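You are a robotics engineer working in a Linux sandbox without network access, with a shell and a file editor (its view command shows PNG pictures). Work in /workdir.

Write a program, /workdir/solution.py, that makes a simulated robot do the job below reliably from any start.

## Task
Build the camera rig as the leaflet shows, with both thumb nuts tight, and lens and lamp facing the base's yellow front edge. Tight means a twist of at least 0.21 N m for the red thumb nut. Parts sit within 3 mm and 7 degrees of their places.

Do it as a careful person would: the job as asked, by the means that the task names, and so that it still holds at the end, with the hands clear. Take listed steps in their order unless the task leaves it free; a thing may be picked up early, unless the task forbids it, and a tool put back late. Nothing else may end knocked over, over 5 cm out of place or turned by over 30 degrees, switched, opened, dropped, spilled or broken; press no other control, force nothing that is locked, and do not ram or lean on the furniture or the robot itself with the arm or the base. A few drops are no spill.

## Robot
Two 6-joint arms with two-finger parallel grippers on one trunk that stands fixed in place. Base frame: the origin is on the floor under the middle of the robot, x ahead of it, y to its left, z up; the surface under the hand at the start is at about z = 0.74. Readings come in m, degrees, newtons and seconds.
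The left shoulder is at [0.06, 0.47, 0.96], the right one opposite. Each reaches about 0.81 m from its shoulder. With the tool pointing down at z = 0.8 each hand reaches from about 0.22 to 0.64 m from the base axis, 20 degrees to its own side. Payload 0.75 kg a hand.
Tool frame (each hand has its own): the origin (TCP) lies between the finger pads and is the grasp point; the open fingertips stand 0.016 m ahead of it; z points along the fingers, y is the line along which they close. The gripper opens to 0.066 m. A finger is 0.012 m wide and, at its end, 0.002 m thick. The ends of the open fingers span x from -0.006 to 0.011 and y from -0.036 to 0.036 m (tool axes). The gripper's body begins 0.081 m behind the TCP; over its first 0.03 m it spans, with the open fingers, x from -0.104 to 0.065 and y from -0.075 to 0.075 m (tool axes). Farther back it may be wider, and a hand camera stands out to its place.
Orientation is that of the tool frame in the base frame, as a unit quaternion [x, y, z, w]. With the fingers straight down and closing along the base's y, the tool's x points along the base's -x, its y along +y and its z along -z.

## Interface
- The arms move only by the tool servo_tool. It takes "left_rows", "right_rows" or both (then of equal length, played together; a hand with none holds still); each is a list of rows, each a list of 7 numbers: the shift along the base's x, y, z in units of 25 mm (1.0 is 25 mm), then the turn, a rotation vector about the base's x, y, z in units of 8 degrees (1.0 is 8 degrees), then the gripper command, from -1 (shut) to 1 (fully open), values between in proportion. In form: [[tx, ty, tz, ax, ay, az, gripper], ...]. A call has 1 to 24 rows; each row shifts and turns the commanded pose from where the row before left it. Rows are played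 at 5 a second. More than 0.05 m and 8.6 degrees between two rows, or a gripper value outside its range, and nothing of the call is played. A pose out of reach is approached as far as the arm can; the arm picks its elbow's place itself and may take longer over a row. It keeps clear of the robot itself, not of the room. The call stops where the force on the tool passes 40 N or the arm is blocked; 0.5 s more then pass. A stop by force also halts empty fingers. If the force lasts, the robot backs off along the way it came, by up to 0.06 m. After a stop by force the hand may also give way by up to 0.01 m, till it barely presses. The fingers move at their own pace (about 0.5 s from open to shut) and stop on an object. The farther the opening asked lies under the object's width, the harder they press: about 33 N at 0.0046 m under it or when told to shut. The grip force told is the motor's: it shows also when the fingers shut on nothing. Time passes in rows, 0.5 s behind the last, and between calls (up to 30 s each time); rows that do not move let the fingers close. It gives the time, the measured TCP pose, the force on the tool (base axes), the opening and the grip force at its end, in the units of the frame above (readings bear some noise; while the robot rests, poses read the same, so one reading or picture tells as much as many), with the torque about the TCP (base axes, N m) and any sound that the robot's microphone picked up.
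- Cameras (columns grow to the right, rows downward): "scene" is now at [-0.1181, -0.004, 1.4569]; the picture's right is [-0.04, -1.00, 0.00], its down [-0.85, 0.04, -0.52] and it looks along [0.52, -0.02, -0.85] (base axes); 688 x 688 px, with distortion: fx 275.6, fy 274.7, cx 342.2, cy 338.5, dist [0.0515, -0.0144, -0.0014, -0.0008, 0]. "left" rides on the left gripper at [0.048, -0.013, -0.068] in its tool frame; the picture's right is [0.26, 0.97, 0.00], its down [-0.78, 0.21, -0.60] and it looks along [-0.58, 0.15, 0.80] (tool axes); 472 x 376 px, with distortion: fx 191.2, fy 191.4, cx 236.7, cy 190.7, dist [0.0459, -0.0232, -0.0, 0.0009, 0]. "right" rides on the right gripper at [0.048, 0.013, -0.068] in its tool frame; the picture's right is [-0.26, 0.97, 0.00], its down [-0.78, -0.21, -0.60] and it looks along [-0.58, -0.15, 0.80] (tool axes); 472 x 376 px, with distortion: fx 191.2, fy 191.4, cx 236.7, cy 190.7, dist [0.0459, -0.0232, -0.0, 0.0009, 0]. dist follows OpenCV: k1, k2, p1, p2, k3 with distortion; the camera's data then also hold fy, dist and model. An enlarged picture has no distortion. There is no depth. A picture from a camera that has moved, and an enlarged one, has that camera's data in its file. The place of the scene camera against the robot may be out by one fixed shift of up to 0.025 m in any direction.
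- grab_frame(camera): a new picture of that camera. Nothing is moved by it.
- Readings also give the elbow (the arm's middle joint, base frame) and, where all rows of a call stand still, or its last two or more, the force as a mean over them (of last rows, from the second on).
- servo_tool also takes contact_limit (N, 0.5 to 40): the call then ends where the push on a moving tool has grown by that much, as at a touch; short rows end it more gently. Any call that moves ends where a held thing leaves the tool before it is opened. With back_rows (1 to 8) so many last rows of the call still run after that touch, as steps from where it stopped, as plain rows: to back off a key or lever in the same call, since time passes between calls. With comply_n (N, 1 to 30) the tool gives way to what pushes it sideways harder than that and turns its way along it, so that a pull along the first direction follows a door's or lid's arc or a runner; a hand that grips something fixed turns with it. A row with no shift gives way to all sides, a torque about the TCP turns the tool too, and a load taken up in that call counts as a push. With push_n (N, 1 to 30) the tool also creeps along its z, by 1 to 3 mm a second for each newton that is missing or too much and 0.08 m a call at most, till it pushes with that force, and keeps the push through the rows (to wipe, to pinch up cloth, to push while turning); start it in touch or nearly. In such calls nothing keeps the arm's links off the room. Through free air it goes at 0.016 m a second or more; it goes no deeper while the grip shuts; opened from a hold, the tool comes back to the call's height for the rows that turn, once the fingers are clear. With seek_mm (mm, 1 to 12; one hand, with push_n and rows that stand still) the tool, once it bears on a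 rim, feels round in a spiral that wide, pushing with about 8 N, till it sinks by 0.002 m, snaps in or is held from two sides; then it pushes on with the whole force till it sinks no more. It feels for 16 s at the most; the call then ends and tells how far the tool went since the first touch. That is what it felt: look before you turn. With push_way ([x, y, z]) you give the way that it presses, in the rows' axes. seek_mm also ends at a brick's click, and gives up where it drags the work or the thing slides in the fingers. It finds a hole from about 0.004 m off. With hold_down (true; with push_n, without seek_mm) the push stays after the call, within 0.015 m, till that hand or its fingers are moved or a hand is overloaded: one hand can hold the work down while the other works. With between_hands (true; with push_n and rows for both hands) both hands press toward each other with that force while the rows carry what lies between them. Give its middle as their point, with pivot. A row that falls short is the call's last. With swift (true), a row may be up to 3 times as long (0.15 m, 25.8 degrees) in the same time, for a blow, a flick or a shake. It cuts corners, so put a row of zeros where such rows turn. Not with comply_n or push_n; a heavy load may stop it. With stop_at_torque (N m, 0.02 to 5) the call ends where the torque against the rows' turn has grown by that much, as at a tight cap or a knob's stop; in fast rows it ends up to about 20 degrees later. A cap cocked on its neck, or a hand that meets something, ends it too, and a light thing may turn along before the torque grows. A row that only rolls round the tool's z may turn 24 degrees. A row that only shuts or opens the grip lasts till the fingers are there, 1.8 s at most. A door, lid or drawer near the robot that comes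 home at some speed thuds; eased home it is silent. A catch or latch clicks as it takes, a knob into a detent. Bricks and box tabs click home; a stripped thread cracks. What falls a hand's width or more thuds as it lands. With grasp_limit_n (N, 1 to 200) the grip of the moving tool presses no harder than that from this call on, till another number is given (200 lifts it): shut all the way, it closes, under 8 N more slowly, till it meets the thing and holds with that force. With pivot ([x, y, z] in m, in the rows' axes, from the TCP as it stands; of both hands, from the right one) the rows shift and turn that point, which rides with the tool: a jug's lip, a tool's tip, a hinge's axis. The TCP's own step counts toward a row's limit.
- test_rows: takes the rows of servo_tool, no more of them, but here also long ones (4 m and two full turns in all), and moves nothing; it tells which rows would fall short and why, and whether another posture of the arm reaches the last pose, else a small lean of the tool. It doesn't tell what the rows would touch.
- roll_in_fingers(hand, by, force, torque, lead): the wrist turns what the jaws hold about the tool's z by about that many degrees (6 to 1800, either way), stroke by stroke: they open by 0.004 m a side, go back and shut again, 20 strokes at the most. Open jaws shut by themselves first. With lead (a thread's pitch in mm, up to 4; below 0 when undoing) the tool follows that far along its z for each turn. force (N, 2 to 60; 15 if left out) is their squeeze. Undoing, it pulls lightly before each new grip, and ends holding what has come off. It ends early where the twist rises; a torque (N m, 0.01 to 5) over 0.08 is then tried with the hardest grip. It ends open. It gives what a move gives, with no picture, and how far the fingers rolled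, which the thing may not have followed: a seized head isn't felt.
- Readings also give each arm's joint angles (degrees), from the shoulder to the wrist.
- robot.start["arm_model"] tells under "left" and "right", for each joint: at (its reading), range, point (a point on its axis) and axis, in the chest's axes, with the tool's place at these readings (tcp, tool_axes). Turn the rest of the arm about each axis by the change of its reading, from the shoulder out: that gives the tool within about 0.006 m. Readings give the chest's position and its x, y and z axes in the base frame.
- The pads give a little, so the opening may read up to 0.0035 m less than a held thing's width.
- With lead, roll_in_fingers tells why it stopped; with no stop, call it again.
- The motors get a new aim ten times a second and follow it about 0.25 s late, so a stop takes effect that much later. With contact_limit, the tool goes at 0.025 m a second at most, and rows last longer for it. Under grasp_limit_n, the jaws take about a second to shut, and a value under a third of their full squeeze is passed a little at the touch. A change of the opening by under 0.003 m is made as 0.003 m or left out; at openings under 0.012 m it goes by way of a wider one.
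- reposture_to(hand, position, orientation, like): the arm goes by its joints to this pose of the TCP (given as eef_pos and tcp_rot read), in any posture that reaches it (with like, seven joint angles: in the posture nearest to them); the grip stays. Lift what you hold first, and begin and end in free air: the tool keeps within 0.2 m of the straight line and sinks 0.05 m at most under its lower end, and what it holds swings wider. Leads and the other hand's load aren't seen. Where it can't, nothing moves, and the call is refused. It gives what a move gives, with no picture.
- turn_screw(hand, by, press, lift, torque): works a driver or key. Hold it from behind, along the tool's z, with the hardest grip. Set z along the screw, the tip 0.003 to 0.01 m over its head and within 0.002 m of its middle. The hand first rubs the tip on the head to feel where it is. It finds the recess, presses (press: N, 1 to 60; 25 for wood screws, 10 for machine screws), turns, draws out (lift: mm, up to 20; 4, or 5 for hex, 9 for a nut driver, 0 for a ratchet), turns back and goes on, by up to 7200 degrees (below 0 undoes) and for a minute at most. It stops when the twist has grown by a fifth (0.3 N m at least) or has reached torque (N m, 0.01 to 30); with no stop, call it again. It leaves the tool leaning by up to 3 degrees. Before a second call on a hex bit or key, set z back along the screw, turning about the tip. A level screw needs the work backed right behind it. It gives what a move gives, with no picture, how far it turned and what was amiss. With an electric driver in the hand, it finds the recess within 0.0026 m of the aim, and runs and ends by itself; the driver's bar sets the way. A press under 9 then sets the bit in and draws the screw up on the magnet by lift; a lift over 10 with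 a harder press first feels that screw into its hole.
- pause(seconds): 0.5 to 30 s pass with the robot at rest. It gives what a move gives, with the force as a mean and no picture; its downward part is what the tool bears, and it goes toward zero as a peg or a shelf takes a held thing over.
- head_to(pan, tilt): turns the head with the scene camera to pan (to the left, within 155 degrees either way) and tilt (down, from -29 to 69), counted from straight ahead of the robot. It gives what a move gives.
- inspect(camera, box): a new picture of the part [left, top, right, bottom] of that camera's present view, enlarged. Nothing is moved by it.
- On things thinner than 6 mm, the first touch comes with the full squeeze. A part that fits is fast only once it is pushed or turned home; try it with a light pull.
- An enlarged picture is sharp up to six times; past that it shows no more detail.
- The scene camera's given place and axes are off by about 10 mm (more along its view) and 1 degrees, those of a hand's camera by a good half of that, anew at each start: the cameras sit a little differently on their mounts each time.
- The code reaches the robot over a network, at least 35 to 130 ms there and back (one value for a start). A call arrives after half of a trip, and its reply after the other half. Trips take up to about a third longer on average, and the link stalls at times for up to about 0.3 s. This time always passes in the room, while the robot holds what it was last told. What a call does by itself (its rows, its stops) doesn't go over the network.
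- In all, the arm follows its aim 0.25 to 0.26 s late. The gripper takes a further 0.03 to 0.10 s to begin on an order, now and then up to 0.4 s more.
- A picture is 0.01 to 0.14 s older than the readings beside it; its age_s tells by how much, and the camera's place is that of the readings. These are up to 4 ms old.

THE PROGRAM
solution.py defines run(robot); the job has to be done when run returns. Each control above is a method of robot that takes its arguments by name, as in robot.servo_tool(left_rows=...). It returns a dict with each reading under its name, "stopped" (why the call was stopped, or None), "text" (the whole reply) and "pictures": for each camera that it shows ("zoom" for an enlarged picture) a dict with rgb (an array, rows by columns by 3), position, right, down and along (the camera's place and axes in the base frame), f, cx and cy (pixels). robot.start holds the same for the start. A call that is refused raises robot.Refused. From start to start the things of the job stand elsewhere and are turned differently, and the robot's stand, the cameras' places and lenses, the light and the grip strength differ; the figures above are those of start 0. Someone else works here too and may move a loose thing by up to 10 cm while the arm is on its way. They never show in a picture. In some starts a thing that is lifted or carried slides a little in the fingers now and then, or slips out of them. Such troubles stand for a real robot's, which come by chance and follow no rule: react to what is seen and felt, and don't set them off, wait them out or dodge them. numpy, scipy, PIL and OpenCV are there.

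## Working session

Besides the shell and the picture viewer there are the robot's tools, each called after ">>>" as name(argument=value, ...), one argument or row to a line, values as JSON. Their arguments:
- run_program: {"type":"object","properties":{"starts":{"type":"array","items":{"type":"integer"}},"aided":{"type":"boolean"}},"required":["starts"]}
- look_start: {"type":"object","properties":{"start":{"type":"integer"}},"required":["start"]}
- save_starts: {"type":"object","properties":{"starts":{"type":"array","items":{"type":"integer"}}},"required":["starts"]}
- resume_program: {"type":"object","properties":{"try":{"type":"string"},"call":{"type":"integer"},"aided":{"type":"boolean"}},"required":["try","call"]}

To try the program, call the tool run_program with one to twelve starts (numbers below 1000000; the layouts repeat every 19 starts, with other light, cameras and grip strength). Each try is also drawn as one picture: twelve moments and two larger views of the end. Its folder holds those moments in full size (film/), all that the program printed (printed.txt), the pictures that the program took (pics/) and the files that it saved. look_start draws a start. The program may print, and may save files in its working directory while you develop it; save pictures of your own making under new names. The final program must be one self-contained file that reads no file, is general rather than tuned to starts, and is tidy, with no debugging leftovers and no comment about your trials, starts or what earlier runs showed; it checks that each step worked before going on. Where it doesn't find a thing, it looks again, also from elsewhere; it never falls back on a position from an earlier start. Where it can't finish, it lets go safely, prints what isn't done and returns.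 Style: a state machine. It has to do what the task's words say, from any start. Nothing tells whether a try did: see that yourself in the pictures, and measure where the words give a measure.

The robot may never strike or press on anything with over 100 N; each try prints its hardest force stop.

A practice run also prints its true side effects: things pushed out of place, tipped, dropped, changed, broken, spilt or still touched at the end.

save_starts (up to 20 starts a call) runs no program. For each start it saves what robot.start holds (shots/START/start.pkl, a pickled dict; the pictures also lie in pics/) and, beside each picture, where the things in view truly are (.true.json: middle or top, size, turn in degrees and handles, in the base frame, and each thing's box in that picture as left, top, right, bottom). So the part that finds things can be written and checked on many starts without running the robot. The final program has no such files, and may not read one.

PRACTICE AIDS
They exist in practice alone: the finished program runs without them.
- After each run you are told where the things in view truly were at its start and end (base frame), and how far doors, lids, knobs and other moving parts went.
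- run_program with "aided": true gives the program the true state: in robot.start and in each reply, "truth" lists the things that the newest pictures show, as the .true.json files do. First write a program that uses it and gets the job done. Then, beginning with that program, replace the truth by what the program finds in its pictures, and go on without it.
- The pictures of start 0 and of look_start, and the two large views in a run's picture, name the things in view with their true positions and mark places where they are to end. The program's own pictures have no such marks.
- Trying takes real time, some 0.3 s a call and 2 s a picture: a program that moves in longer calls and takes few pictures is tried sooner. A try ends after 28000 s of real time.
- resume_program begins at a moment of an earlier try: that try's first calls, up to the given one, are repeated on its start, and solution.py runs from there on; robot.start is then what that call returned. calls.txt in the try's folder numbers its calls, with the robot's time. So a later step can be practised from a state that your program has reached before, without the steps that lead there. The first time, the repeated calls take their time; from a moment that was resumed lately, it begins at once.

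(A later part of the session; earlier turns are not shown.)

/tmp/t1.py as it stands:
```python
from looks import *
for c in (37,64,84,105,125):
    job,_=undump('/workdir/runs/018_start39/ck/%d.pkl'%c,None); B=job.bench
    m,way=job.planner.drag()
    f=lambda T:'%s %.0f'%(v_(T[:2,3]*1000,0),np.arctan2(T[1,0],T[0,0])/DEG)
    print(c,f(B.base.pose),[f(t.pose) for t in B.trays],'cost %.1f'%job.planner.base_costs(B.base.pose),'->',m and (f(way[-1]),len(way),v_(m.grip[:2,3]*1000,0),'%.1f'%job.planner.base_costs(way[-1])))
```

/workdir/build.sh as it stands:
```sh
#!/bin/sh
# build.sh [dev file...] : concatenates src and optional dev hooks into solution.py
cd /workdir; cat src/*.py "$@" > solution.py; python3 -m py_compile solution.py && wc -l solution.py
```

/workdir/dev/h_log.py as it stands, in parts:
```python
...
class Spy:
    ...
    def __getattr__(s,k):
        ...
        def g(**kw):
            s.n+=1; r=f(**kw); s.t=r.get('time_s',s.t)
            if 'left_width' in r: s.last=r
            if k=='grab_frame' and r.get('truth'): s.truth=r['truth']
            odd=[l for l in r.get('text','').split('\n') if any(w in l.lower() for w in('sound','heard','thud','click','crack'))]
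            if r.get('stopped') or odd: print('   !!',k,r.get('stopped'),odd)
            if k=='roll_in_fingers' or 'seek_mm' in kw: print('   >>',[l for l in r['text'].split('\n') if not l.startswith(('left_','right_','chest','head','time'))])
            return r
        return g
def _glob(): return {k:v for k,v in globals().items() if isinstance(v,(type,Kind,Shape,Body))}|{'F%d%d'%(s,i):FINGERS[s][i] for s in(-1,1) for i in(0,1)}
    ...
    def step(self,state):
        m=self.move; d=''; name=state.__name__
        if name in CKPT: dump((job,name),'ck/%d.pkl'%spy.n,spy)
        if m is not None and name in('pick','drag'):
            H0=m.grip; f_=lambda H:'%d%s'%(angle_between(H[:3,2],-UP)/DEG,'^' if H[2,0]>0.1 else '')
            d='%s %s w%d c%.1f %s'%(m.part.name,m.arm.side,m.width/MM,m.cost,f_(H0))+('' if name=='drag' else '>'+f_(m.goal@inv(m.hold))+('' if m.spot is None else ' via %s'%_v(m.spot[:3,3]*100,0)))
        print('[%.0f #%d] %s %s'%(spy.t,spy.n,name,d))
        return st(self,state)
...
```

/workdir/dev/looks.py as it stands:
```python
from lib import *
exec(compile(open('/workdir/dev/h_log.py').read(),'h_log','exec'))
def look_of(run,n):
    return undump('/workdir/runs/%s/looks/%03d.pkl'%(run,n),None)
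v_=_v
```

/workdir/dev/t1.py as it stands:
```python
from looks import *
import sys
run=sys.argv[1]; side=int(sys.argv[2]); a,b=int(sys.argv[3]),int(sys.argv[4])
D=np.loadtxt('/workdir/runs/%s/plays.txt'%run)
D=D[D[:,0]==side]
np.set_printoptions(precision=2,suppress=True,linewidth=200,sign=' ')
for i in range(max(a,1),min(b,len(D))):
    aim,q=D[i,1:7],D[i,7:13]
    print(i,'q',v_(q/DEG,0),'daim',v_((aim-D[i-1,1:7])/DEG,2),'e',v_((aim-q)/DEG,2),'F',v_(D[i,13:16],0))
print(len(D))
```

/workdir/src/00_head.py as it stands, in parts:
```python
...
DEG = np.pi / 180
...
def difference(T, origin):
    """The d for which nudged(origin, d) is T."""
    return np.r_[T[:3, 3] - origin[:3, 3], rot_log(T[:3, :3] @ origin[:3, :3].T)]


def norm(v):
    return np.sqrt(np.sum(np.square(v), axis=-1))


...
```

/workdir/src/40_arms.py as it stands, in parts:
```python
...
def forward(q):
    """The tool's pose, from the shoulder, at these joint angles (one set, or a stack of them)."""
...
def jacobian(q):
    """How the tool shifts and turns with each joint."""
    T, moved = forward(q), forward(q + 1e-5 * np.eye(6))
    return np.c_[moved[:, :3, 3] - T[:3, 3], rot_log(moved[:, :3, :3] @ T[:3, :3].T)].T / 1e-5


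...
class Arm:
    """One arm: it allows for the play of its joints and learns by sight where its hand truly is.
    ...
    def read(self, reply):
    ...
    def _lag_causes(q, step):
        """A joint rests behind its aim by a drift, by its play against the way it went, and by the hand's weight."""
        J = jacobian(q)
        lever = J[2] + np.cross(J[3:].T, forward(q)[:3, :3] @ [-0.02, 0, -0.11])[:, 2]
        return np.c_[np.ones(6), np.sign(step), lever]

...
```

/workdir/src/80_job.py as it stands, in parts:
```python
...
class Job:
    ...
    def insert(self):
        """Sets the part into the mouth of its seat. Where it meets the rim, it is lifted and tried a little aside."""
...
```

```bash
cd /workdir/dev && python3 t1.py 020_start57 1 14 62
```

```text
14 q [-25 39 79 -15 59 88] daim [0.00 0.00 0.00 -0.39 0.19 0.97] e [0.11 -1.47 -0.70 -0.19 -0.32 0.41] F [-1 0 -1]
15 q [-25 39 79 -15 59 88] daim [0.00 0.00 0.00 0.00 0.00 0.00] e [0.12 -1.47 -0.60 -0.19 -0.44 0.36] F [-3 2 1]
16 q [-26 36 76 -14 65 86] daim [0.00 -3.87 -2.63 1.01 6.29 -2.65] e [0.15 -2.22 -0.79 0.08 -0.30 -0.38] F [-1 1 -4]
17 q [-61 55 39 8 71 -25] daim [-35.07 20.42 -37.41 22.84 6.01 -110.41] e [0.18 -0.83 -0.77 0.56 -0.38 -0.49] F [-5 11 -1]
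18 q [-61 55 44 10 67 -26] daim [-0.84 -1.43 5.39 1.24 -3.78 -1.20] e [-0.39 -2.28 -0.10 0.44 0.07 -0.25] F [7 -11 -2]
19 q [-61 54 46 10 65 -25] daim [0.08 -1.36 2.45 0.67 -2.34 1.39] e [-0.38 -2.64 0.14 0.47 -0.42 0.17] F [7 -13 -1]
20 q [-61 54 46 10 65 -25] daim [0.00 -0.21 0.05 0.00 0.07 -0.81] e [-0.37 -2.79 0.11 0.44 -0.79 -0.64] F [1 -0 -3]
21 q [-61 53 46 10 65 -25] daim [0.00 -0.17 0.02 -0.24 -0.20 0.09] e [-0.28 -2.40 -0.26 0.04 -0.16 -0.28] F [6 -9 -2]
22 q [-61 53 46 10 65 -25] daim [0.00 0.00 0.00 0.48 0.05 0.00] e [-0.28 -2.36 -0.34 0.52 -0.10 -0.28] F [7 -12 -2]
23 q [-61 55 42 9 68 -25] daim [0.87 3.25 -4.79 -1.60 3.78 1.05] e [0.23 -0.65 -1.12 0.10 0.00 0.08] F [-6 10 -0]
24 q [-61 55 42 9 69 -25] daim [0.00 0.31 -0.17 0.05 0.08 -0.78] e [0.23 -0.93 -0.44 0.27 -0.48 -0.45] F [-6 10 -0]
25 q [-61 55 42 9 69 -25] daim [0.00 -1.46 1.06 0.34 -0.35 0.69] e [0.23 -2.39 0.63 0.51 -0.72 0.24] F [4 -8 -1]
26 q [-61 55 42 9 68 -25] daim [0.00 0.03 0.27 0.00 -0.14 0.02] e [0.23 -2.41 0.48 0.51 -0.59 0.28] F [6 -10 -2]
27 q [-61 55 43 10 67 -25] daim [0.00 2.07 1.04 0.07 -1.70 -0.95] e [0.20 -0.46 0.27 0.17 -0.81 -0.37] F [-0 -0 7]
28 q [-61 55 42 9 69 -25] daim [0.00 -2.61 -2.29 0.08 2.64 0.92] e [0.21 -2.58 -1.05 0.20 0.01 0.15] F [0 -0 -4]
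29 q [-61 55 42 10 68 -25] daim [0.00 1.97 0.37 -0.28 -0.94 0.00] e [0.20 -0.60 -0.75 -0.10 0.15 0.20] F [1 -2 1]
30 q [-61 55 44 10 67 -25] daim [-0.82 -1.71 1.71 0.88 0.00 -0.97] e [-0.48 -2.17 -0.65 0.36 0.35 -0.43] F [8 -12 -2]
31 q [-61 55 44 10 67 -25] daim [0.07 1.50 -1.29 0.00 -0.13 0.00] e [-0.38 -0.65 -1.61 0.38 0.24 -0.33] F [-4 10 -1]
32 q [-61 55 43 10 68 -25] daim [0.66 0.03 -0.27 0.00 0.12 0.67] e [0.28 -0.61 -1.60 0.08 0.23 0.36] F [-5 8 -0]
33 q [-61 55 42 10 67 -25] daim [0.00 0.00 0.00 -0.11 -0.51 -0.79] e [0.30 -0.95 -0.52 0.02 0.07 -0.45] F [1 -2 -1]
34 q [-61 55 42 10 69 -25] daim [0.00 0.00 0.00 -0.10 1.34 0.94] e [0.27 -0.95 -0.60 0.07 -0.29 0.19] F [-4 8 -1]
35 q [-61 55 42 10 69 -25] daim [0.00 0.00 0.00 0.00 -0.56 -0.70] e [0.27 -0.96 -0.54 0.05 -0.52 -0.50] F [-5 10 -1]
36 q [-61 55 42 10 69 -25] daim [0.00 0.00 0.00 0.07 0.07 0.00] e [0.26 -0.98 -0.50 0.02 -0.64 -0.50] F [-6 8 -0]
37 q [-61 55 42 10 68 -25] daim [0.00 0.00 0.00 0.03 0.08 0.00] e [0.25 -0.99 -0.51 0.02 -0.13 -0.39] F [1 -2 1]
38 q [-61 55 42 10 69 -25] daim [0.00 0.00 0.00 0.00 0.36 0.76] e [0.24 -1.02 -0.49 0.14 -0.44 0.24] F [-5 10 -0]
39 q [-61 55 42 10 69 -25] daim [0.00 0.00 0.00 0.32 -0.36 0.03] e [0.21 -1.04 -0.32 0.11 -0.74 0.23] F [-4 7 -0]
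40 q [-61 55 42 10 69 -25] daim [0.00 0.00 0.00 -0.49 0.05 0.07] e [0.21 -1.11 -0.18 0.01 -0.78 0.25] F [-6 11 -1]
41 q [-61 55 42 10 69 -25] daim [0.00 0.00 0.00 0.33 0.02 0.00] e [0.22 -1.21 0.11 0.34 -0.96 0.14] F [-6 11 -1]
42 q [-61 56 42 10 67 -25] daim [0.00 1.20 0.65 0.04 -1.69 -0.87] e [0.21 -0.77 0.63 0.18 -1.16 -0.41] F [1 -4 7]
43 q [-61 56 40 10 69 -25] daim [0.00 -2.00 -3.51 -0.30 2.66 0.96] e [0.23 -2.63 -1.15 0.02 0.01 0.34] F [-0 -1 -4]
44 q [-61 55 43 10 67 -25] daim [0.00 -0.49 3.27 0.35 -1.84 -0.88] e [0.19 -2.20 -0.76 0.22 0.29 -0.22] F [6 -11 -1]
45 q [-61 55 43 10 67 -25] daim [0.00 0.00 0.00 0.09 0.27 0.93] e [0.20 -2.17 -0.78 0.30 0.18 0.17] F [4 -7 -2]
46 q [-61 55 43 10 67 -25] daim [0.00 0.00 0.00 0.00 0.06 -0.76] e [0.19 -2.15 -0.78 0.31 0.23 -0.56] F [5 -9 -1]
47 q [-61 55 43 10 67 -25] daim [0.00 0.00 0.00 0.00 0.08 0.05] e [0.17 -2.13 -0.78 0.33 0.31 -0.61] F [4 -8 -2]
48 q [-61 55 43 10 67 -25] daim [0.00 0.00 0.00 0.00 0.08 0.03] e [0.15 -2.07 -0.83 0.33 0.36 -0.64] F [5 -10 -2]
49 q [-61 55 43 10 66 -26] daim [0.00 1.96 1.16 0.07 -1.97 -0.23] e [0.11 -0.56 0.18 0.19 -0.32 -0.16] F [1 -4 6]
50 q [-61 55 41 10 68 -25] daim [0.00 -2.22 -3.07 -0.32 2.43 0.55] e [0.16 -2.73 -0.70 0.26 -0.38 0.01] F [-0 0 -4]
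51 q [-61 55 44 11 66 -25] daim [-0.76 -0.89 4.08 0.95 -2.18 -0.67] e [-0.38 -2.76 0.30 0.36 -0.46 -0.37] F [7 -12 -2]
52 q [-61 54 44 11 67 -25] daim [0.00 0.00 0.00 0.15 0.80 0.95] e [-0.34 -2.60 0.00 0.27 -0.24 0.11] F [6 -13 -2]
53 q [-61 54 44 11 67 -25] daim [0.00 0.00 0.00 0.00 -0.67 -0.80] e [-0.33 -2.58 0.02 0.26 -0.74 -0.62] F [2 -3 -2]
54 q [-61 54 44 11 67 -25] daim [0.00 0.00 0.00 0.00 -0.17 0.07] e [-0.32 -2.57 0.00 0.27 -0.81 -0.62] F [4 -5 -3]
55 q [-61 54 44 11 66 -25] daim [0.00 0.00 0.00 0.10 0.09 0.04] e [-0.28 -2.55 0.03 0.04 -0.13 -0.33] F [7 -10 -1]
56 q [-61 54 46 12 64 -26] daim [0.00 2.12 1.10 0.24 -2.01 -0.46] e [-0.13 -0.41 -0.40 0.05 -0.40 -0.26] F [-5 6 4]
57 q [-61 53 45 11 66 -25] daim [0.00 -2.92 -1.79 -0.23 2.23 0.82] e [0.06 -2.29 -1.62 0.10 0.30 0.02] F [1 -1 -4]
58 q [-61 53 45 11 65 -25] daim [0.54 1.97 0.37 -0.70 -0.20 0.41] e [0.31 -0.28 -1.14 0.04 0.31 0.22] F [-2 2 1]
59 q [-61 53 47 11 64 -26] daim [0.00 -0.13 2.26 0.70 -1.38 -1.20] e [0.29 -0.44 -0.66 0.26 0.17 -0.19] F [1 -1 2]
60 q [-61 54 46 11 65 -26] daim [0.00 0.02 -1.17 0.01 0.47 0.79] e [0.29 -0.71 -0.93 0.20 -0.37 0.43] F [-7 10 -0]
61 q [-61 54 46 11 64 -25] daim [0.00 0.00 0.00 -0.42 -0.27 0.14] e [0.28 -0.90 -0.63 0.06 0.08 0.05] F [-1 -0 -0]
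161
```

```bash
cd /workdir && grep -l "seek_mm" -r runs/*/calls.txt dev/*.py /tmp/src_v* 2>/dev/null; grep -h ">>" runs/*/out.txt | cut -c1-400 | head; ls runs/*/plays.txt; for r in 58 59; do echo $r; grep -E "^\[.*(insert|pick|push_home)|press" runs/020_start$r/out.txt | awk '{printf "%s ", ($3=="pick")? "\n"$4" "$5" "$7" "$8 : ($1=="press"? "P"$2 : substr($3,1,3))}'; echo; done
```

```text
dev/h_log.py
   >> ['fingers rolled: 122.0', 'strokes: 3']
   >> ['fingers rolled: 267.0', 'strokes: 6']
   >> ['fingers rolled: 182.0', 'strokes: 4']
   >> ['fingers rolled: 0.0', 'strokes: 0', 'stopped: the jaws are shut, and hold nothing']
   >> ['fingers rolled: 0.0', 'strokes: 0', 'stopped: the jaws are shut, and hold nothing']
   >> ['fingers rolled: 0.0', 'strokes: 0', 'stopped: the jaws are shut, and hold nothing']
   >> ['fingers rolled: 0.0', 'strokes: 0', 'stopped: the jaws are shut, and hold nothing']
runs/017_start22/plays.txt
runs/017_start26/plays.txt
runs/018_start38/plays.txt
runs/018_start39/plays.txt
runs/019_start42/plays.txt
runs/019_start43/plays.txt
runs/019_start47/plays.txt
runs/019_start49/plays.txt
runs/019_start51/plays.txt
runs/019_start55/plays.txt
runs/020_start57/plays.txt
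runs/020_start58/plays.txt
runs/020_start59/plays.txt
58

battery right c0.1 0>0 ins pus 
post left c0.2 15>15 ins pus 
post left c0.8 29>30 ins ins pus 
bar left c0.8 14>15 ins pus 
nut left c0.1 0>0 ins 
nut left c0.2 0>0 
nut right c0.0 0>0 ins ins 
lamp left c0.0 0>0 ins pus 
cradle right c0.1 14>14 ins pus 
microphone right c0.1 14>14 ins pus 
filter left c0.1 0>0 ins pus 
camera right c0.2 0>0 ins pus 
windscreen right c0.1 14>14 ins pus 
59

battery right c0.1 0>0 ins pus 
post left c0.1 0>0 ins pus 
post left c0.2 15>14 ins pus 
bar left c0.5 0>0 ins pus 
nut left c0.1 0>0 ins 
nut left c0.2 0>0 
nut right c0.0 0>0 ins 
lamp left c0.0 0>0 ins pus 
cradle right c2.3 28>28 
cradle right c2.1 60>0 
cradle right c2.9 61>0 ins pus 
microphone right c2.2 29^>60 ins pus 
filter left c0.0 0>0 ins pus 
camera right c0.4 15>15 ins pus 
windscreen right c0.0 0>0 ins pus 
```

```bash
cd /workdir/dev && cat plot.py | head -30; cat > t1.py <<'EOF'
from looks import *
import sys
np.set_printoptions(precision=2,suppress=True,linewidth=200,sign=' ')
rows=[]
for run in ['017_start26','020_start57','020_start58','020_start59']:
  D0=np.loadtxt('/workdir/runs/%s/plays.txt'%run)
  for side in (0,1):
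    D=D0[D0[:,0]==side]
    aim,q,F=D[:,1:7],D[:,7:13],D[:,13:16]
    e=(aim-q)/DEG; dq=np.diff(q,axis=0,prepend=q[:1])/DEG
    park=np.abs(np.abs(q[:,0])-40*DEG)<6*DEG
    park&=q[:,1]<0
    print(run,side,len(D),'park e1',v_(e[park,1],1)[:150])
    for j in range(6):
        ok=(np.abs(dq[:,j])>0.4)&(np.abs(dq[:,:5]).max(axis=1)<15)&(F[:,2]<3.5)&(F[:,2]>-5.5)
        lev=np.array([Arm._lag_causes(x,np.ones(6))[j,2] for x in q])
        s=np.sign(dq[:,j])
        if ok.sum()<10: continue
        out=''
        for name,A in (('base',np.c_[np.ones(len(q)),s,lev]),('+load',np.c_[np.ones(len(q)),s,lev,s*np.abs(lev)]),('+size',np.c_[np.ones(len(q)),s,lev,s*np.abs(lev),s*np.minimum(np.abs(dq[:,j]),3)])):
            w=ok*1.0
            for _ in range(8):
                c=np.linalg.lstsq(A*w[:,None],e[:,j]*w,rcond=1e-4)[0]; r=e[:,j]-A@c; w=ok/np.sqrt(1+(r/0.3)**2)
            out+=' %s %s mad %.2f p90 %.2f'%(name,v_(c,2),1.48*np.median(np.abs(r[ok])),np.percentile(np.abs(r[ok]),90))
        if j in(0,1,2,4): print('   J%d n%d'%(j,ok.sum()),out)
EOF
python3 t1.py
```

```text
import numpy as np, cv2
def scatter(panels, fn, cols=3, size=300):
    rows=(len(panels)+cols-1)//cols
    W=np.full((rows*size,cols*size,3),255,np.uint8)
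    C=[(255,0,0),(0,0,255),(0,150,0),(0,150,200),(150,0,150),(0,0,0)]
    for i,(title,sets,lim) in enumerate(panels):
        ox,oy=(i%cols)*size,(i//cols)*size
        f=lambda x,y:(int(ox+(x-lim[0])/(lim[1]-lim[0])*size),int(oy+size-(y-lim[2])/(lim[3]-lim[2])*size))
        cv2.line(W,f(lim[0],0),f(lim[1],0),(200,200,200)); cv2.line(W,f(0,lim[2]),f(0,lim[3]),(200,200,200))
        cv2.rectangle(W,(ox,oy),(ox+size,oy+size),(0,0,0))
        for k,(x,y) in enumerate(sets):
            for a,b in zip(x,y):
                if lim[0]<a<lim[1] and lim[2]<b<lim[3]: cv2.circle(W,f(a,b),2,C[k%6],-1)
        cv2.putText(W,title+' '+str(lim),(ox+4,oy+14),0,0.4,(0,0,0))
    cv2.imwrite(fn,W)
017_start26 0 286 park e1 [-1.2 -0.9 -0.4 -1.2 -0.7]
   J0 n26  base [0.03 0.30 0.00] mad 0.14 p90 5.59 +load [0.03 0.30 0.00 0.00] mad 0.14 p90 5.59 +size [0.03 0.31 0.00 0.00 0.00] mad 0.14 p90 5.59
   J1 n57  base [-0.43 0.62 1.35] mad 0.22 p90 0.47 +load [-0.39 0.27 1.44 0.82] mad 0.25 p90 0.46 +size [-0.36 0.32 1.52 0.84 0.03] mad 0.25 p90 0.43
   J2 n77  base [0.19 0.36 3.15] mad 0.38 p90 0.69 +load [0.26 0.16 3.40 0.79] mad 0.36 p90 0.71 +size [0.24 0.14 3.34 0.71 0.04] mad 0.37 p90 0.73
   J4 n105  base [0.12 0.01 1.89] mad 0.23 p90 0.58 +load [0.12 0.01 2.35 1.48] mad 0.23 p90 0.59 +size [0.12 0.07 2.31 1.18 0.04] mad 0.20 p90 0.60
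017_start26 1 201 park e1 [-0.7 -0.9 -0.1 -0.7 -0.5]
   J0 n15  base [0.11 0.24 0.00] mad 0.08 p90 0.16 +load [0.11 0.24 0.00 0.00] mad 0.08 p90 0.16 +size [0.12 0.20 0.00 0.00 0.04] mad 0.07 p90 0.13
   J1 n42  base [-0.17 0.73 1.91] mad 0.15 p90 0.32 +load [0.03 0.31 2.29 0.82] mad 0.14 p90 0.33 +size [0.00 0.25 2.23 0.89 0.01] mad 0.14 p90 0.33
   J2 n64  base [-0.48 0.32 0.79] mad 0.27 p90 0.63 +load [-0.62 -0.18 0.28 1.78] mad 0.27 p90 0.62 +size [-0.70 0.01 0.15 0.42 0.14] mad 0.24 p90 0.61
   J4 n75  base [0.04 0.04 8.76] mad 0.25 p90 0.80 +load [0.04 0.05 8.71 0.60] mad 0.24 p90 0.80 +size [0.06 -0.25 8.57 3.44 0.10] mad 0.24 p90 0.74
020_start57 0 129 park e1 [-1.1 -8.1 -8.1 -0.8 -0.3]
   J0 n27  base [1.96 2.00 0.00] mad 1.34 p90 3.93 +load [1.96 2.00 0.00 0.00] mad 1.34 p90 3.93 +size [1.99 1.74 0.00 0.00 0.20] mad 0.78 p90 4.01
   J1 n37  base [-8.71 1.20 -14.67] mad 1.65 p90 6.18 +load [-13.40 -5.99 -25.15 14.83] mad 2.55 p90 3.98 +size [-10.06 -5.87 -19.28 11.51 0.82] mad 1.81 p90 4.01
   J2 n53  base [9.43 0.33 32.63] mad 2.23 p90 4.51 +load [3.90 -5.55 12.84 20.93] mad 2.64 p90 4.51 +size [6.92 -4.15 26.41 17.73 -0.61] mad 2.39 p90 4.11
   J4 n53  base [-0.40 -0.29 13.19] mad 1.15 p90 2.11 +load [-0.46 -0.37 6.38 9.01] mad 1.19 p90 2.17 +size [-0.45 -0.42 7.48 7.77 0.03] mad 1.14 p90 2.19
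020_start57 1 161 park e1 [-0.9 -1.1 -1.2 -0.6]
   J0 n13  base [-0.12 0.26 0.00] mad 0.07 p90 0.24 +load [-0.12 0.26 0.00 0.00] mad 0.07 p90 0.24 +size [-0.12 0.24 0.00 0.00 0.02] mad 0.09 p90 0.20
   J1 n46  base [0.71 0.72 3.75] mad 0.21 p90 0.34 +load [0.82 0.04 3.92 1.28] mad 0.19 p90 0.27 +size [0.81 0.01 3.89 1.32 0.01] mad 0.19 p90 0.27
   J2 n57  base [-1.03 0.49 -1.10] mad 0.39 p90 0.63 +load [-1.12 0.76 -1.35 -0.98] mad 0.33 p90 0.60 +size [-1.05 0.82 -1.11 -1.52 0.06] mad 0.36 p90 0.60
   J4 n72  base [0.04 0.01 3.20] mad 0.30 p90 0.40 +load [0.03 0.02 3.10 1.36] mad 0.32 p90 0.42 +size [0.02 -0.24 3.13 3.66 0.09] mad 0.29 p90 0.41
020_start58 0 250 park e1 [-1.0 -4.4 -4.8 -4.4]
   J0 n33  base [1.84 0.58 0.00] mad 1.60 p90 2.21 +load [1.84 0.58 0.00 0.00] mad 1.60 p90 2.21 +size [1.63 0.15 0.00 0.00 0.56] mad 1.95 p90 1.81
   J1 n59  base [0.09 0.78 2.31] mad 0.36 p90 1.90 +load [0.63 0.05 3.70 1.61] mad 0.31 p90 1.88 +size [0.46 0.24 3.41 1.28 0.06] mad 0.29 p90 1.92
   J2 n71  base [9.80 0.50 31.76] mad 2.94 p90 5.09 +load [11.95 -1.99 38.80 8.17] mad 3.17 p90 4.78 +size [11.10 -1.00 36.55 7.45 -0.44] mad 3.00 p90 5.00
   J4 n88  base [-3.64 -0.12 -97.43] mad 0.90 p90 2.35 +load [-3.42 -1.44 -114.54 73.36] mad 0.57 p90 3.18 +size [-3.44 -1.39 -113.82 71.64 0.02] mad 0.54 p90 3.10
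020_start58 1 184 park e1 [-1.2]
   J1 n49  base [0.08 0.74 2.23] mad 0.17 p90 0.41 +load [0.01 0.08 2.42 1.59] mad 0.19 p90 0.32 +size [-0.12 -0.16 2.13 1.58 0.04] mad 0.19 p90 0.31
   J2 n55  base [0.06 0.42 2.33] mad 0.26 p90 0.55 +load [0.21 0.07 2.88 1.27] mad 0.26 p90 0.52 +size [0.21 0.07 2.88 1.24 0.01] mad 0.28 p90 0.53
   J4 n68  base [-0.14 0.02 -2.27] mad 0.27 p90 0.52 +load [-0.15 -0.12 -2.63 6.44] mad 0.30 p90 0.50 +size [-0.14 -0.22 -2.12 7.06 0.05] mad 0.28 p90 0.50
020_start59 0 203 park e1 [-1.2 -0.9 -1.2 -1.3 -0.9 -0.6 -0.8 -0.8]
   J0 n20  base [0.02 0.37 0.00] mad 0.12 p90 0.24 +load [0.02 0.37 0.00 0.00] mad 0.12 p90 0.24 +size [0.02 0.39 0.00 0.00 0.01] mad 0.13 p90 0.24
   J1 n48  base [0.03 0.76 2.42] mad 0.22 p90 0.27 +load [0.01 0.53 2.48 0.50] mad 0.22 p90 0.29 +size [0.01 0.42 2.45 0.59 0.03] mad 0.20 p90 0.27
   J2 n55  base [-0.24 0.33 1.37] mad 0.35 p90 0.54 +load [-0.22 0.56 1.43 -0.94] mad 0.33 p90 0.51 +size [-0.21 0.52 1.40 -1.04 0.05] mad 0.33 p90 0.51
   J4 n76  base [0.08 0.08 1.79] mad 0.36 p90 0.54 +load [0.08 0.06 1.75 0.65] mad 0.33 p90 0.54 +size [0.10 0.08 1.66 0.71 0.08] mad 0.31 p90 0.51
020_start59 1 244 park e1 [-0.9 -1.3 -3.4 -1.1 -0.6 -0.1]
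   J0 n31  base [-0.79 0.96 0.00] mad 1.47 p90 4.28 +load [-0.79 0.96 0.00 0.00] mad 1.47 p90 4.28 +size [-1.37 -0.74 0.00 0.00 2.23] mad 1.18 p90 3.13
   J1 n78  base [3.06 0.90 16.44] mad 1.37 p90 4.54 +load [2.64 1.57 15.56 -1.36] mad 1.35 p90 4.52 +size [3.41 1.08 16.99 0.07 -0.12] mad 1.47 p90 4.44
   J2 n91  base [-6.46 0.09 -47.75] mad 1.47 p90 6.98 +load [-6.30 0.74 -47.23 -2.27] mad 1.36 p90 6.95 +size [-6.28 0.69 -47.16 -2.09 0.01] mad 1.38 p90 6.97
   J4 n107  base [-3.32 0.04 57.26] mad 0.98 p90 3.72 +load [-3.32 -0.15 56.35 6.09] mad 1.06 p90 3.64 +size [-3.31 -0.28 55.85 3.90 0.14] mad 0.95 p90 3.88
```

```bash
cd /workdir && ls runs/020_start57; sed -n 44,60p runs/020_start57/calls.txt | cut -c1-420; for r in 020_start58:0 020_start59:1 017_start26:0; do echo $r; (cd dev; python3 t1.py ${r%:*} ${r#*:} 2>/dev/null | head -0); done; cat > dev/t_plays.py <<'EOF'
from looks import *
import sys
run=sys.argv[1]; side=int(sys.argv[2]); a,b=int(sys.argv[3]),int(sys.argv[4])
D=np.loadtxt('/workdir/runs/%s/plays.txt'%run)
D=D[D[:,0]==side]
for i in range(max(a,1),min(b,len(D))):
    aim,q=D[i,1:7],D[i,7:13]; d=difference(forward(aim),forward(q))*U
    tau=jacobian(q).T@D[i,13:19]
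    print(i,'q',v_(q[:3]/DEG,1),'e',v_((aim-q)/DEG,1),'lead',v_(d[:3],0),'%.0f/%.1f'%(norm(d[:3]),norm(d[3:])),'F',v_(D[i,13:16],0),'tau',v_(tau[:3],1))
EOF
cd dev; python3 t_plays.py 020_start57 0 11 25;  python3 t_plays.py 020_start58 0 11 30; python3 t_plays.py 017_start26 0 11 32
```

```text
calls.txt
ck
film
film.png
looks
out.txt
pics
plays.txt
printed.txt
solution.py
44 74.5 s grab_frame
45 76.0 s servo_tool
46 77.6 s servo_tool
47 79.2 s servo_tool
48 80.9 s servo_tool
49 82.5 s servo_tool
50 84.1 s servo_tool
51 85.2 s servo_tool
52 86.9 s servo_tool
53 88.5 s servo_tool
54 90.1 s servo_tool
55 91.5 s servo_tool
56 93.2 s servo_tool
57 95.4 s servo_tool
58 100.9 s servo_tool
59 102.3 s servo_tool
60 102.4 s grab_frame
020_start58:0
020_start59:1
017_start26:0
11 q [57.8 47.5 71.5] e [-0.4 -0.6 0.0 0.3 -0.2 -0.1] lead [4 1 6] 7/1.0 F [-1 -1 4] tau [0.3 -1.8 -0.5]
12 q [57.8 47.5 71.5] e [0.7 -1.4 -0.2 0.3 0.7 2.3] lead [-5 7 14] 16/2.0 F [5 1 -5] tau [-1.0 1.6 -0.2]
13 q [59.0 47.5 71.4] e [2.3 -1.1 -0.6 1.1 0.4 1.0] lead [-19 18 13] 29/1.9 F [5 -4 -2] tau [-2.7 0.9 0.6]
14 q [60.9 48.3 70.1] e [3.8 -1.3 -0.3 1.6 -0.5 0.8] lead [-32 25 14] 43/3.4 F [4 -8 -5] tau [-3.7 3.5 2.9]
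15 q [63.5 48.6 69.7] e [4.7 -1.2 -0.9 1.7 0.1 0.4] lead [-41 28 15] 52/4.3 F [9 -6 -3] tau [-5.7 1.8 1.2]
16 q [66.4 49.0 68.7] e [5.0 -0.9 -1.5 1.7 0.1 0.6] lead [-45 30 16] 56/4.7 F [8 -9 -7] tau [-5.7 4.5 3.5]
17 q [67.2 49.1 68.5] e [5.9 -0.4 -2.7 1.6 0.3 2.2] lead [-52 35 16] 64/4.3 F [6 -10 -3] tau [-5.5 2.5 2.8]
18 q [67.2 49.1 68.5] e [6.7 0.0 -3.5 1.5 0.4 3.2] lead [-58 40 17] 72/4.4 F [6 -11 -2] tau [-5.2 2.5 3.0]
19 q [67.2 49.2 68.4] e [7.3 0.3 -4.3 1.5 0.4 4.1] lead [-62 45 18] 79/4.5 F [6 -10 -1] tau [-5.5 1.7 2.5]
20 q [67.3 49.4 67.8] e [7.2 0.4 -4.5 1.4 0.2 4.7] lead [-61 46 18] 79/4.6 F [4 -14 -0] tau [-5.1 2.6 4.3]
21 q [66.8 49.1 68.6] e [0.4 -0.7 -1.2 -1.0 0.3 3.0] lead [3 8 12] 14/2.8 F [-3 12 -0] tau [3.3 -1.9 -3.5]
22 q [66.8 49.1 68.6] e [0.4 -0.7 -1.2 -1.1 0.3 3.1] lead [3 8 12] 15/2.9 F [0 0 0] tau [0.0 -0.2 -0.1]
23 q [62.5 45.2 68.4] e [3.8 -1.7 -2.1 0.3 -0.4 4.6] lead [-25 31 26] 48/4.3 F [-0 0 -3] tau [0.2 1.3 0.6]
24 q [-35.5 -7.8 95.4] e [-0.5 -8.1 6.5 0.4 -0.4 1.3] lead [-31 20 8] 38/2.8 F [4 -2 2] tau [0.2 -0.1 -1.5]
11 q [39.6 39.5 81.7] e [0.3 -0.7 -0.5 -0.1 -0.4 -0.1] lead [3 5 8] 10/1.6 F [-3 -4 2] tau [-0.5 0.0 1.3]
12 q [39.7 39.5 81.7] e [0.3 -0.7 -0.5 -0.1 0.0 0.4] lead [2 5 8] 10/1.1 F [1 2 2] tau [0.3 -1.0 -1.0]
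13 q [39.6 41.6 81.7] e [-0.3 -0.7 0.2 -0.1 -0.4 0.0] lead [3 -1 5] 6/0.9 F [0 2 2] tau [0.6 -1.0 -0.9]
14 q [39.5 41.6 82.2] e [-0.3 -1.6 0.7 -0.2 -0.7 0.2] lead [5 -0 11] 12/1.7 F [4 4 -0] tau [0.0 -1.0 -2.1]
15 q [39.5 41.5 82.5] e [-0.3 -1.5 0.4 -0.2 0.1 0.4] lead [3 -1 11] 11/1.1 F [5 5 1] tau [0.2 -1.7 -2.9]
16 q [39.5 41.4 82.5] e [-0.3 -1.4 0.4 -0.3 -0.2 0.4] lead [4 -1 11] 11/1.4 F [4 4 1] tau [0.4 -1.5 -2.4]
17 q [39.5 39.9 85.4] e [-0.4 -2.4 0.6 -0.2 0.7 0.4] lead [3 -2 18] 18/1.3 F [10 11 -6] tau [0.6 0.3 -4.0]
18 q [39.4 36.7 91.3] e [-0.5 -2.4 0.9 0.0 0.4 0.4] lead [3 -3 16] 16/1.4 F [10 10 -7] tau [0.5 0.9 -3.6]
19 q [39.3 35.1 94.3] e [-0.6 -2.3 1.0 -0.2 0.4 0.5] lead [2 -5 14] 15/1.2 F [11 11 -6] tau [0.6 0.3 -4.3]
20 q [39.3 35.1 94.4] e [0.0 -1.0 -0.2 -0.1 -0.1 0.2] lead [4 3 9] 10/1.2 F [1 -0 -1] tau [-0.3 0.4 0.1]
21 q [39.3 35.1 94.4] e [0.0 -1.0 -0.2 0.2 -0.2 0.1] lead [4 3 9] 10/1.3 F [-0 0 1] tau [0.2 -0.3 -0.2]
22 q [39.3 30.4 93.7] e [0.0 -1.8 -1.0 -0.2 0.2 0.0] lead [8 6 19] 22/2.7 F [-1 -0 -4] tau [0.2 1.6 1.0]
23 q [-46.1 -9.2 96.6] e [-0.6 -0.9 -0.3 0.2 0.1 -0.2] lead [-2 -1 7] 7/1.2 F [4 -3 2] tau [0.2 -0.2 -1.6]
24 q [52.3 39.2 77.5] e [0.1 -0.6 -0.7 0.1 -0.4 -0.4] lead [3 6 9] 11/1.8 F [-3 -4 0] tau [0.1 0.5 1.7]
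25 q [52.0 41.7 77.9] e [-0.4 -0.4 -1.1 0.1 0.1 -0.1] lead [7 4 8] 12/1.4 F [-4 -5 2] tau [0.2 0.4 2.0]
26 q [52.0 42.1 77.4] e [-0.3 -0.7 -0.6 0.3 -0.2 -0.3] lead [5 4 9] 11/1.5 F [-4 -5 1] tau [0.2 0.4 1.8]
27 q [52.0 42.0 77.4] e [-0.4 -0.7 -0.6 0.6 0.0 -0.5] lead [5 4 9] 11/1.4 F [-3 -3 1] tau [0.5 0.1 1.1]
28 q [52.0 42.0 77.4] e [-0.3 -0.7 -0.6 0.2 -0.3 -0.3] lead [6 3 9] 11/1.6 F [-5 -5 0] tau [0.7 0.8 2.2]
29 q [52.1 44.1 77.6] e [0.3 -0.6 0.3 -0.1 -0.5 0.4] lead [-1 3 4] 5/0.7 F [0 -1 4] tau [-0.4 -2.2 -1.0]
11 q [43.4 52.2 59.3] e [-0.3 -2.4 -0.6 0.1 0.0 0.1] lead [9 5 28] 30/3.0 F [4 4 -3] tau [0.0 1.0 -0.6]
12 q [43.8 54.8 57.7] e [0.3 -0.9 -0.5 0.1 -0.4 0.5] lead [3 7 12] 14/1.7 F [-5 -6 2] tau [-0.2 0.3 1.9]
13 q [43.8 54.8 57.6] e [0.3 -0.9 -0.4 0.1 -0.5 0.5] lead [2 7 12] 14/1.7 F [-8 -8 3] tau [0.2 0.1 2.3]
14 q [43.8 53.9 59.7] e [0.9 -2.4 0.7 0.0 0.7 0.7] lead [-6 7 20] 23/1.0 F [15 10 -5] tau [-1.9 -0.6 -4.2]
15 q [44.3 50.3 66.5] e [2.2 -2.2 0.5 0.8 0.8 0.6] lead [-18 18 19] 32/1.9 F [14 7 -6] tau [-2.9 0.6 -3.3]
16 q [45.3 47.3 72.4] e [3.7 -1.9 0.0 1.1 0.8 0.6] lead [-28 28 18] 44/3.1 F [14 4 -6] tau [-4.3 0.7 -2.8]
17 q [46.6 45.3 76.2] e [5.3 -2.1 0.7 1.7 0.2 -0.1] lead [-42 35 17] 57/4.9 F [15 1 -6] tau [-6.1 1.0 -2.4]
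18 q [48.7 43.1 80.9] e [6.3 -2.0 0.7 1.8 0.3 -0.3] lead [-51 38 16] 65/6.0 F [17 0 -8] tau [-7.4 2.0 -2.0]
19 q [51.2 40.7 85.7] e [6.3 -1.7 0.0 1.6 0.8 -0.3] lead [-50 35 15] 63/6.0 F [17 -0 -4] tau [-7.7 0.3 -2.8]
20 q [53.5 38.9 89.1] e [5.8 -1.5 -0.2 1.4 0.7 -0.1] lead [-46 31 14] 58/5.4 F [16 2 -7] tau [-6.3 1.5 -2.3]
21 q [55.4 37.2 92.5] e [5.9 -1.2 -0.4 1.1 1.3 0.2] lead [-47 28 12] 56/5.4 F [17 1 -4] tau [-7.4 0.1 -3.0]
22 q [57.4 36.1 94.5] e [5.9 -1.4 0.3 1.3 0.7 0.0] lead [-48 25 11] 55/5.4 F [16 0 -5] tau [-7.2 0.5 -2.4]
23 q [59.4 34.6 97.5] e [6.1 -1.4 0.5 1.3 1.1 0.0] lead [-51 21 9] 56/5.5 F [18 1 -1] tau [-7.7 -1.5 -4.0]
24 q [61.0 34.0 98.8] e [5.6 -1.3 0.7 1.3 0.7 0.0] lead [-47 17 8] 51/5.0 F [15 0 0] tau [-6.8 -1.6 -3.3]
25 q [61.5 33.8 99.1] e [5.2 -1.2 0.8 1.2 0.2 0.0] lead [-43 16 7] 46/4.5 F [16 -0 2] tau [-7.1 -2.1 -3.2]
26 q [61.5 33.9 98.9] e [0.0 -1.3 -0.2 -0.1 -0.2 0.5] lead [4 5 12] 14/1.8 F [0 2 -6] tau [0.1 2.3 0.7]
27 q [61.5 33.9 99.0] e [0.0 -1.3 -0.3 -0.2 -0.4 0.4] lead [4 6 13] 15/2.0 F [-1 -2 -0] tau [0.1 0.3 0.7]
28 q [60.6 27.0 100.9] e [-0.2 -1.8 -0.3 -0.2 0.4 0.5] lead [4 3 15] 16/1.7 F [2 5 -3] tau [0.2 0.8 -1.2]
29 q [18.2 10.2 123.8] e [-0.5 -0.9 -0.1 0.2 -0.5 -0.5] lead [5 -1 5] 7/1.5 F [2 2 -2] tau [0.2 0.2 -0.8]
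30 q [17.8 15.5 124.5] e [-0.3 -0.2 -0.1 0.3 -0.2 -0.1] lead [2 -0 2] 3/0.7 F [1 1 2] tau [0.3 -0.8 -0.8]
31 q [18.3 15.0 124.3] e [0.4 -1.2 -1.0 -0.1 0.2 0.6] lead [9 5 10] 14/2.0 F [-1 -0 -3] tau [0.0 1.2 0.9]
```

```bash
cd /workdir && ls runs/020_start57/ck | sort -n | head -5; python3 - <<'EOF'
import sys; sys.path.insert(0,'/tmp')
p='/workdir/dev/h_log.py'; s=open(p).read()
s=s.replace("""            if k=='roll_in_fingers' or 'seek_mm' in kw: print('   >>',[l for l in r['text'].split('\\n') if not l.startswith(('left_','right_','chest','head','time'))])
""","""            more=[l[:260] for l in r.get('text','').split('\\n') if l and not l.startswith(('left_','right_','chest','head','time','stopped'))]
            if k in('servo_tool','reposture_to') and more and not odd: print('   >>',more)
""")
open(p,'w').write(s)
EOF
cat > dev/h_x.py <<'EOF'


def main(spy,job,state):
    for _ in range(2): state=job.step(state)
    print(spy.last['text'])
EOF
./build.sh dev/h_log.py dev/h_x.py; echo "020_start57 37" > dev/resume.txt
```

```text
37.pkl
63.pkl
87.pkl
107.pkl
112.pkl
2432 solution.py
```

>>> resume_program(
  try="020_start57",
  call=37,
  aided=true,
)

```text
start 57: the program ran to its end; ended at 108 s after 29 calls; force stops 0; side effects: none; picture: runs/021_start57/film.png
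truly, at the start (base frame, m): camera rig base middle [0.438, -0.029, 0.755], turned 161.0 degrees; square post middle [0.507, 0.21, 0.798], turned -101.0 degrees; square post middle [0.494, 0.142, 0.798], turned -101.0 degrees; blue cross bar middle [0.433, 0.301, 0.767], turned -11.0 degrees; camera cradle middle [0.548, -0.478, 0.759], turned -178.0 degrees; small camera middle [0.44, -0.29, 0.783], turned -70.0 degrees; small video lamp middle [0.429, 0.226, 0.783], turned -101.0 degrees; amber lamp filter middle [0.416, 0.162, 0.775], turned -101.0 degrees; stick microphone middle [0.624, -0.346, 0.751], turned 91.0 degrees; yellow windscreen middle [0.444, -0.408, 0.78], turned -90.0 degrees; green battery pack middle [0.359, -0.348, 0.772], turned -102.0 degrees; red thumb nut middle [0.345, 0.242, 0.767], turned -101.0 degrees; red thumb nut middle [0.332, 0.175, 0.767], turned -101.0 degrees; first gear tray middle [0.419, 0.227, 0.75], turned -101.0 degrees; second gear tray middle [0.439, -0.348, 0.75], turned -90.0 degrees; camera rig leaflet middle [0.72, -0.012, 0.873], turned -87.0 degrees
truly, at the end (base frame, m): camera rig base middle [0.362, -0.013, 0.755], turned 150.0 degrees; square post middle [0.507, 0.21, 0.798], turned -101.0 degrees; square post middle [0.494, 0.142, 0.798], turned -101.0 degrees; blue cross bar middle [0.433, 0.301, 0.767], turned -11.0 degrees; camera cradle middle [0.548, -0.478, 0.759], turned -178.0 degrees; small camera middle [0.44, -0.29, 0.783], turned -70.0 degrees; small video lamp middle [0.429, 0.226, 0.783], turned -101.0 degrees; amber lamp filter middle [0.416, 0.162, 0.775], turned -101.0 degrees; stick microphone middle [0.624, -0.346, 0.751], turned 91.0 degrees; yellow windscreen middle [0.444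, -0.408, 0.78], turned -90.0 degrees; green battery pack middle [0.359, -0.348, 0.772], turned -102.0 degrees; red thumb nut middle [0.345, 0.242, 0.767], turned -101.0 degrees; red thumb nut middle [0.332, 0.175, 0.767], turned -101.0 degrees; letter z block middle [0.532, 0.547, 0.753], turned -170.0 degrees; letter p block middle [0.532, 0.483, 0.753], turned -98.0 degrees
```

```bash
cd /workdir && cat runs/021_start57/out.txt | cut -c1-400; cd dev; python3 t_plays.py 021_start57 0 1 25
```

```text
[0 #37] choose 
[0 #37] drag base right w42 c0.0 0
   >> ["right joints allow a turn about the tool's z of: [190.0, -160.0]"]
  L0 ag0.70 h2.9/0.2 s0.72 f0.58 d0.4/0.2 E[0 0 0] t0
   >> ["right joints allow a turn about the tool's z of: [190.0, -160.0]"]
   slide [2.4 -0.3 0.8]/0.2
  L1 ag0.71 h0.2/0.0 s0.69 f0.56 d0.1/0.2 E[0 0 0] t0
   >> ["right joints allow a turn about the tool's z of: [190.0, -150.0]"]
   >> ["right joints allow a turn about the tool's z of: [190.0, -150.0]"]
   settle [-0.6 0.6 0.3]/0.3
   >> ["right joints allow a turn about the tool's z of: [190.0, -160.0]"]
   slide [0.4 -0.3 -0.6]/0.4
  L2 ag0.72 h0.4/0.1 s0.71 f0.57 d0.3/0.1 E[0 0 0] t0
   >> ["right joints allow a turn about the tool's z of: [190.0, -160.0]"]
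   settle [0.5 0.1 0.3]/0.2
   >> ["right joints allow a turn about the tool's z of: [190.0, -160.0]"]
   grip 42.2 33N
   >> ["right joints allow a turn about the tool's z of: [180.0, -160.0]"]
   >> ["right joints allow a turn about the tool's z of: [180.0, -160.0]"]
   >> ["right joints allow a turn about the tool's z of: [170.0, -170.0]"]
   >> ["right joints allow a turn about the tool's z of: [170.0, -170.0]"]
   >> ["right hand out of reach, approached as far as the arm can: row 5 (row 5: the arm would meet the robot's body; short by 0.005 m and 0.0 degrees)", "right joints allow a turn about the tool's z of: [160.0, -180.0]"]
   >> ["right hand out of reach, approached as far as the arm can: row 2 (row 2: the arm would meet the robot's body; short by 0.003 m and 0.0 degrees)", "right joints allow a turn about the tool's z of: [160.0, -180.0]"]
   >> ["right joints allow a turn about the tool's z of: [160.0, -180.0]"]
   >> ["right joints allow a turn about the tool's z of: [160.0, -180.0]"]
   >> ["right joints allow a turn about the tool's z of: [160.0, -180.0]"]
   >> ["right joints allow a turn about the tool's z of: [170.0, -170.0]"]
   >> ["right joints allow a turn about the tool's z of: [170.0, -170.0]"]
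   grip 56.8 0N
   >> ["right joints allow a turn about the tool's z of: [170.0, -170.0]"]
   slide [-33.3 24.5 6.7]/4.0
   >> ["right joints allow a turn about the tool's z of: [170.0, -170.0]"]
   >> ["right joints allow a turn about the tool's z of: [170.0, -170.0]"]
 survey S0 base moved 15 tray+1 post+1 nut+1 nut+1 cradle+1 microphone+1 windscreen+2 (1s)
time_s: 105.7
left_eef_pos: [0.2778, 0.6624, 1.0775]
left_tcp_rot: [-0.297, 0.955, 0.018, 0.001]
left_wrist_force: [0.8, 0.8, 0.0]
left_wrist_torque: [0.0, 0.0, 0.08]
left_width: 0.066
left_finger_force: 0.0
left_joint angles: [-40.2, -13.5, 0.0, 101.3, -1.9, 91.3, -5.7]
left_elbow: [0.051, 0.462, 1.2657]
right_eef_pos: [0.3204, -0.6539, 1.077]
right_tcp_rot: [0.281, 0.96, 0.0, 0.002]
right_wrist_force: [4.3, -2.4, 2.9]
right_wrist_torque: [0.0, -0.07, 0.04]
right_width: 0.0571
right_finger_force: 0.1
right_joint angles: [-35.2, -7.8, 0.0, 95.5, 0.0, 92.1, -2.6]
right_elbow: [0.075, -0.4809, 1.265]
right joints allow a turn about the tool's z of: [170.0, -170.0]
chest position: [0.0, 0.0001, 0.96]
chest axes: [[1.0, 0.0, 0.0], [0.0, 1.0, 0.0], [0.0, 0.0, 1.0]]
head pan, tilt: [0.0, 53.9]
VERDICT base [0.362, -0.013, 0.755] 150.0 | 
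END t=106 calls=66 cpu=4
1 q [58.1 45.4 71.4] e [-0.4 -0.5 -0.1 0.0 -0.1 0.3] lead [5 -0 5] 7/1.0 F [0 0 2] tau [0.1 -0.7 -0.4]
2 q [57.7 45.6 70.9] e [-0.3 -0.7 -0.6 0.0 -0.2 0.0] lead [6 4 9] 11/1.5 F [-3 -4 1] tau [0.3 0.6 1.6]
3 q [57.7 45.6 70.8] e [-0.3 -0.7 -0.5 0.2 -0.1 -0.1] lead [5 4 9] 11/1.4 F [-3 -4 0] tau [0.2 0.8 1.7]
4 q [57.8 47.5 71.4] e [0.3 -0.6 0.2 -0.1 -0.5 0.3] lead [-1 4 5] 6/0.9 F [1 0 1] tau [-0.2 -0.8 -0.6]
5 q [57.8 47.5 71.4] e [0.3 -0.7 0.1 -0.3 -0.5 0.5] lead [-0 3 5] 6/1.0 F [0 1 2] tau [0.2 -1.0 -0.6]
6 q [57.8 47.4 71.6] e [0.3 -0.6 0.0 0.0 -0.2 0.5] lead [-1 4 6] 7/0.9 F [3 3 7] tau [-0.3 -4.1 -3.0]
7 q [58.1 47.5 71.5] e [1.1 -1.4 -0.1 0.5 0.3 1.8] lead [-8 10 13] 18/1.6 F [4 -2 -6] tau [-1.6 3.0 1.4]
8 q [59.0 47.5 71.4] e [2.8 -1.2 -0.5 1.2 0.3 1.4] lead [-23 20 13] 33/2.0 F [9 -1 -2] tau [-3.8 0.2 -0.9]
9 q [61.1 47.8 70.9] e [4.1 -1.0 -0.9 1.7 0.4 0.9] lead [-35 26 14] 46/3.2 F [8 -5 -5] tau [-4.7 2.8 1.5]
10 q [63.8 48.7 69.4] e [4.8 -1.2 -0.8 1.5 -0.2 0.4] lead [-41 28 15] 52/4.5 F [5 -10 -6] tau [-4.6 4.1 3.6]
11 q [66.5 49.2 68.4] e [5.1 -1.1 -1.2 1.3 -0.4 0.8] lead [-44 30 16] 56/4.8 F [6 -9 -6] tau [-5.2 4.1 3.4]
12 q [67.1 49.2 68.3] e [6.1 -0.7 -2.2 1.1 -0.4 2.7] lead [-52 35 17] 65/4.4 F [6 -11 -2] tau [-5.3 2.2 3.0]
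13 q [67.1 49.2 68.2] e [6.9 -0.4 -2.8 1.0 -0.5 3.9] lead [-58 41 18] 73/4.6 F [6 -11 -2] tau [-5.7 2.5 3.0]
14 q [67.1 49.2 68.2] e [7.4 -0.2 -3.5 0.8 -0.6 5.0] lead [-61 45 18] 78/4.7 F [6 -10 -2] tau [-5.3 1.8 2.4]
15 q [67.6 49.6 67.5] e [6.9 -0.3 -3.4 0.7 -1.0 5.3] lead [-56 45 19] 74/4.9 F [4 -13 -3] tau [-4.8 3.5 4.2]
16 q [67.0 49.5 67.6] e [0.5 -1.1 -0.4 -1.3 -0.7 3.7] lead [2 8 12] 14/3.5 F [-6 8 1] tau [3.8 -1.4 -1.9]
17 q [66.3 49.4 68.1] e [1.2 -1.0 -0.9 -0.9 -0.7 4.9] lead [-4 13 13] 19/4.2 F [-4 6 0] tau [3.4 -0.9 -1.4]
18 q [62.1 46.1 66.6] e [3.8 -2.3 -0.9 0.0 -1.4 5.4] lead [-25 29 25] 46/4.9 F [1 -1 -3] tau [-0.5 1.4 0.7]
19 q [-35.2 -7.8 95.6] e [-0.5 -8.6 6.8 0.1 -1.0 2.2] lead [-31 19 9] 37/3.9 F [4 -2 3] tau [0.2 -0.4 -1.8]
```

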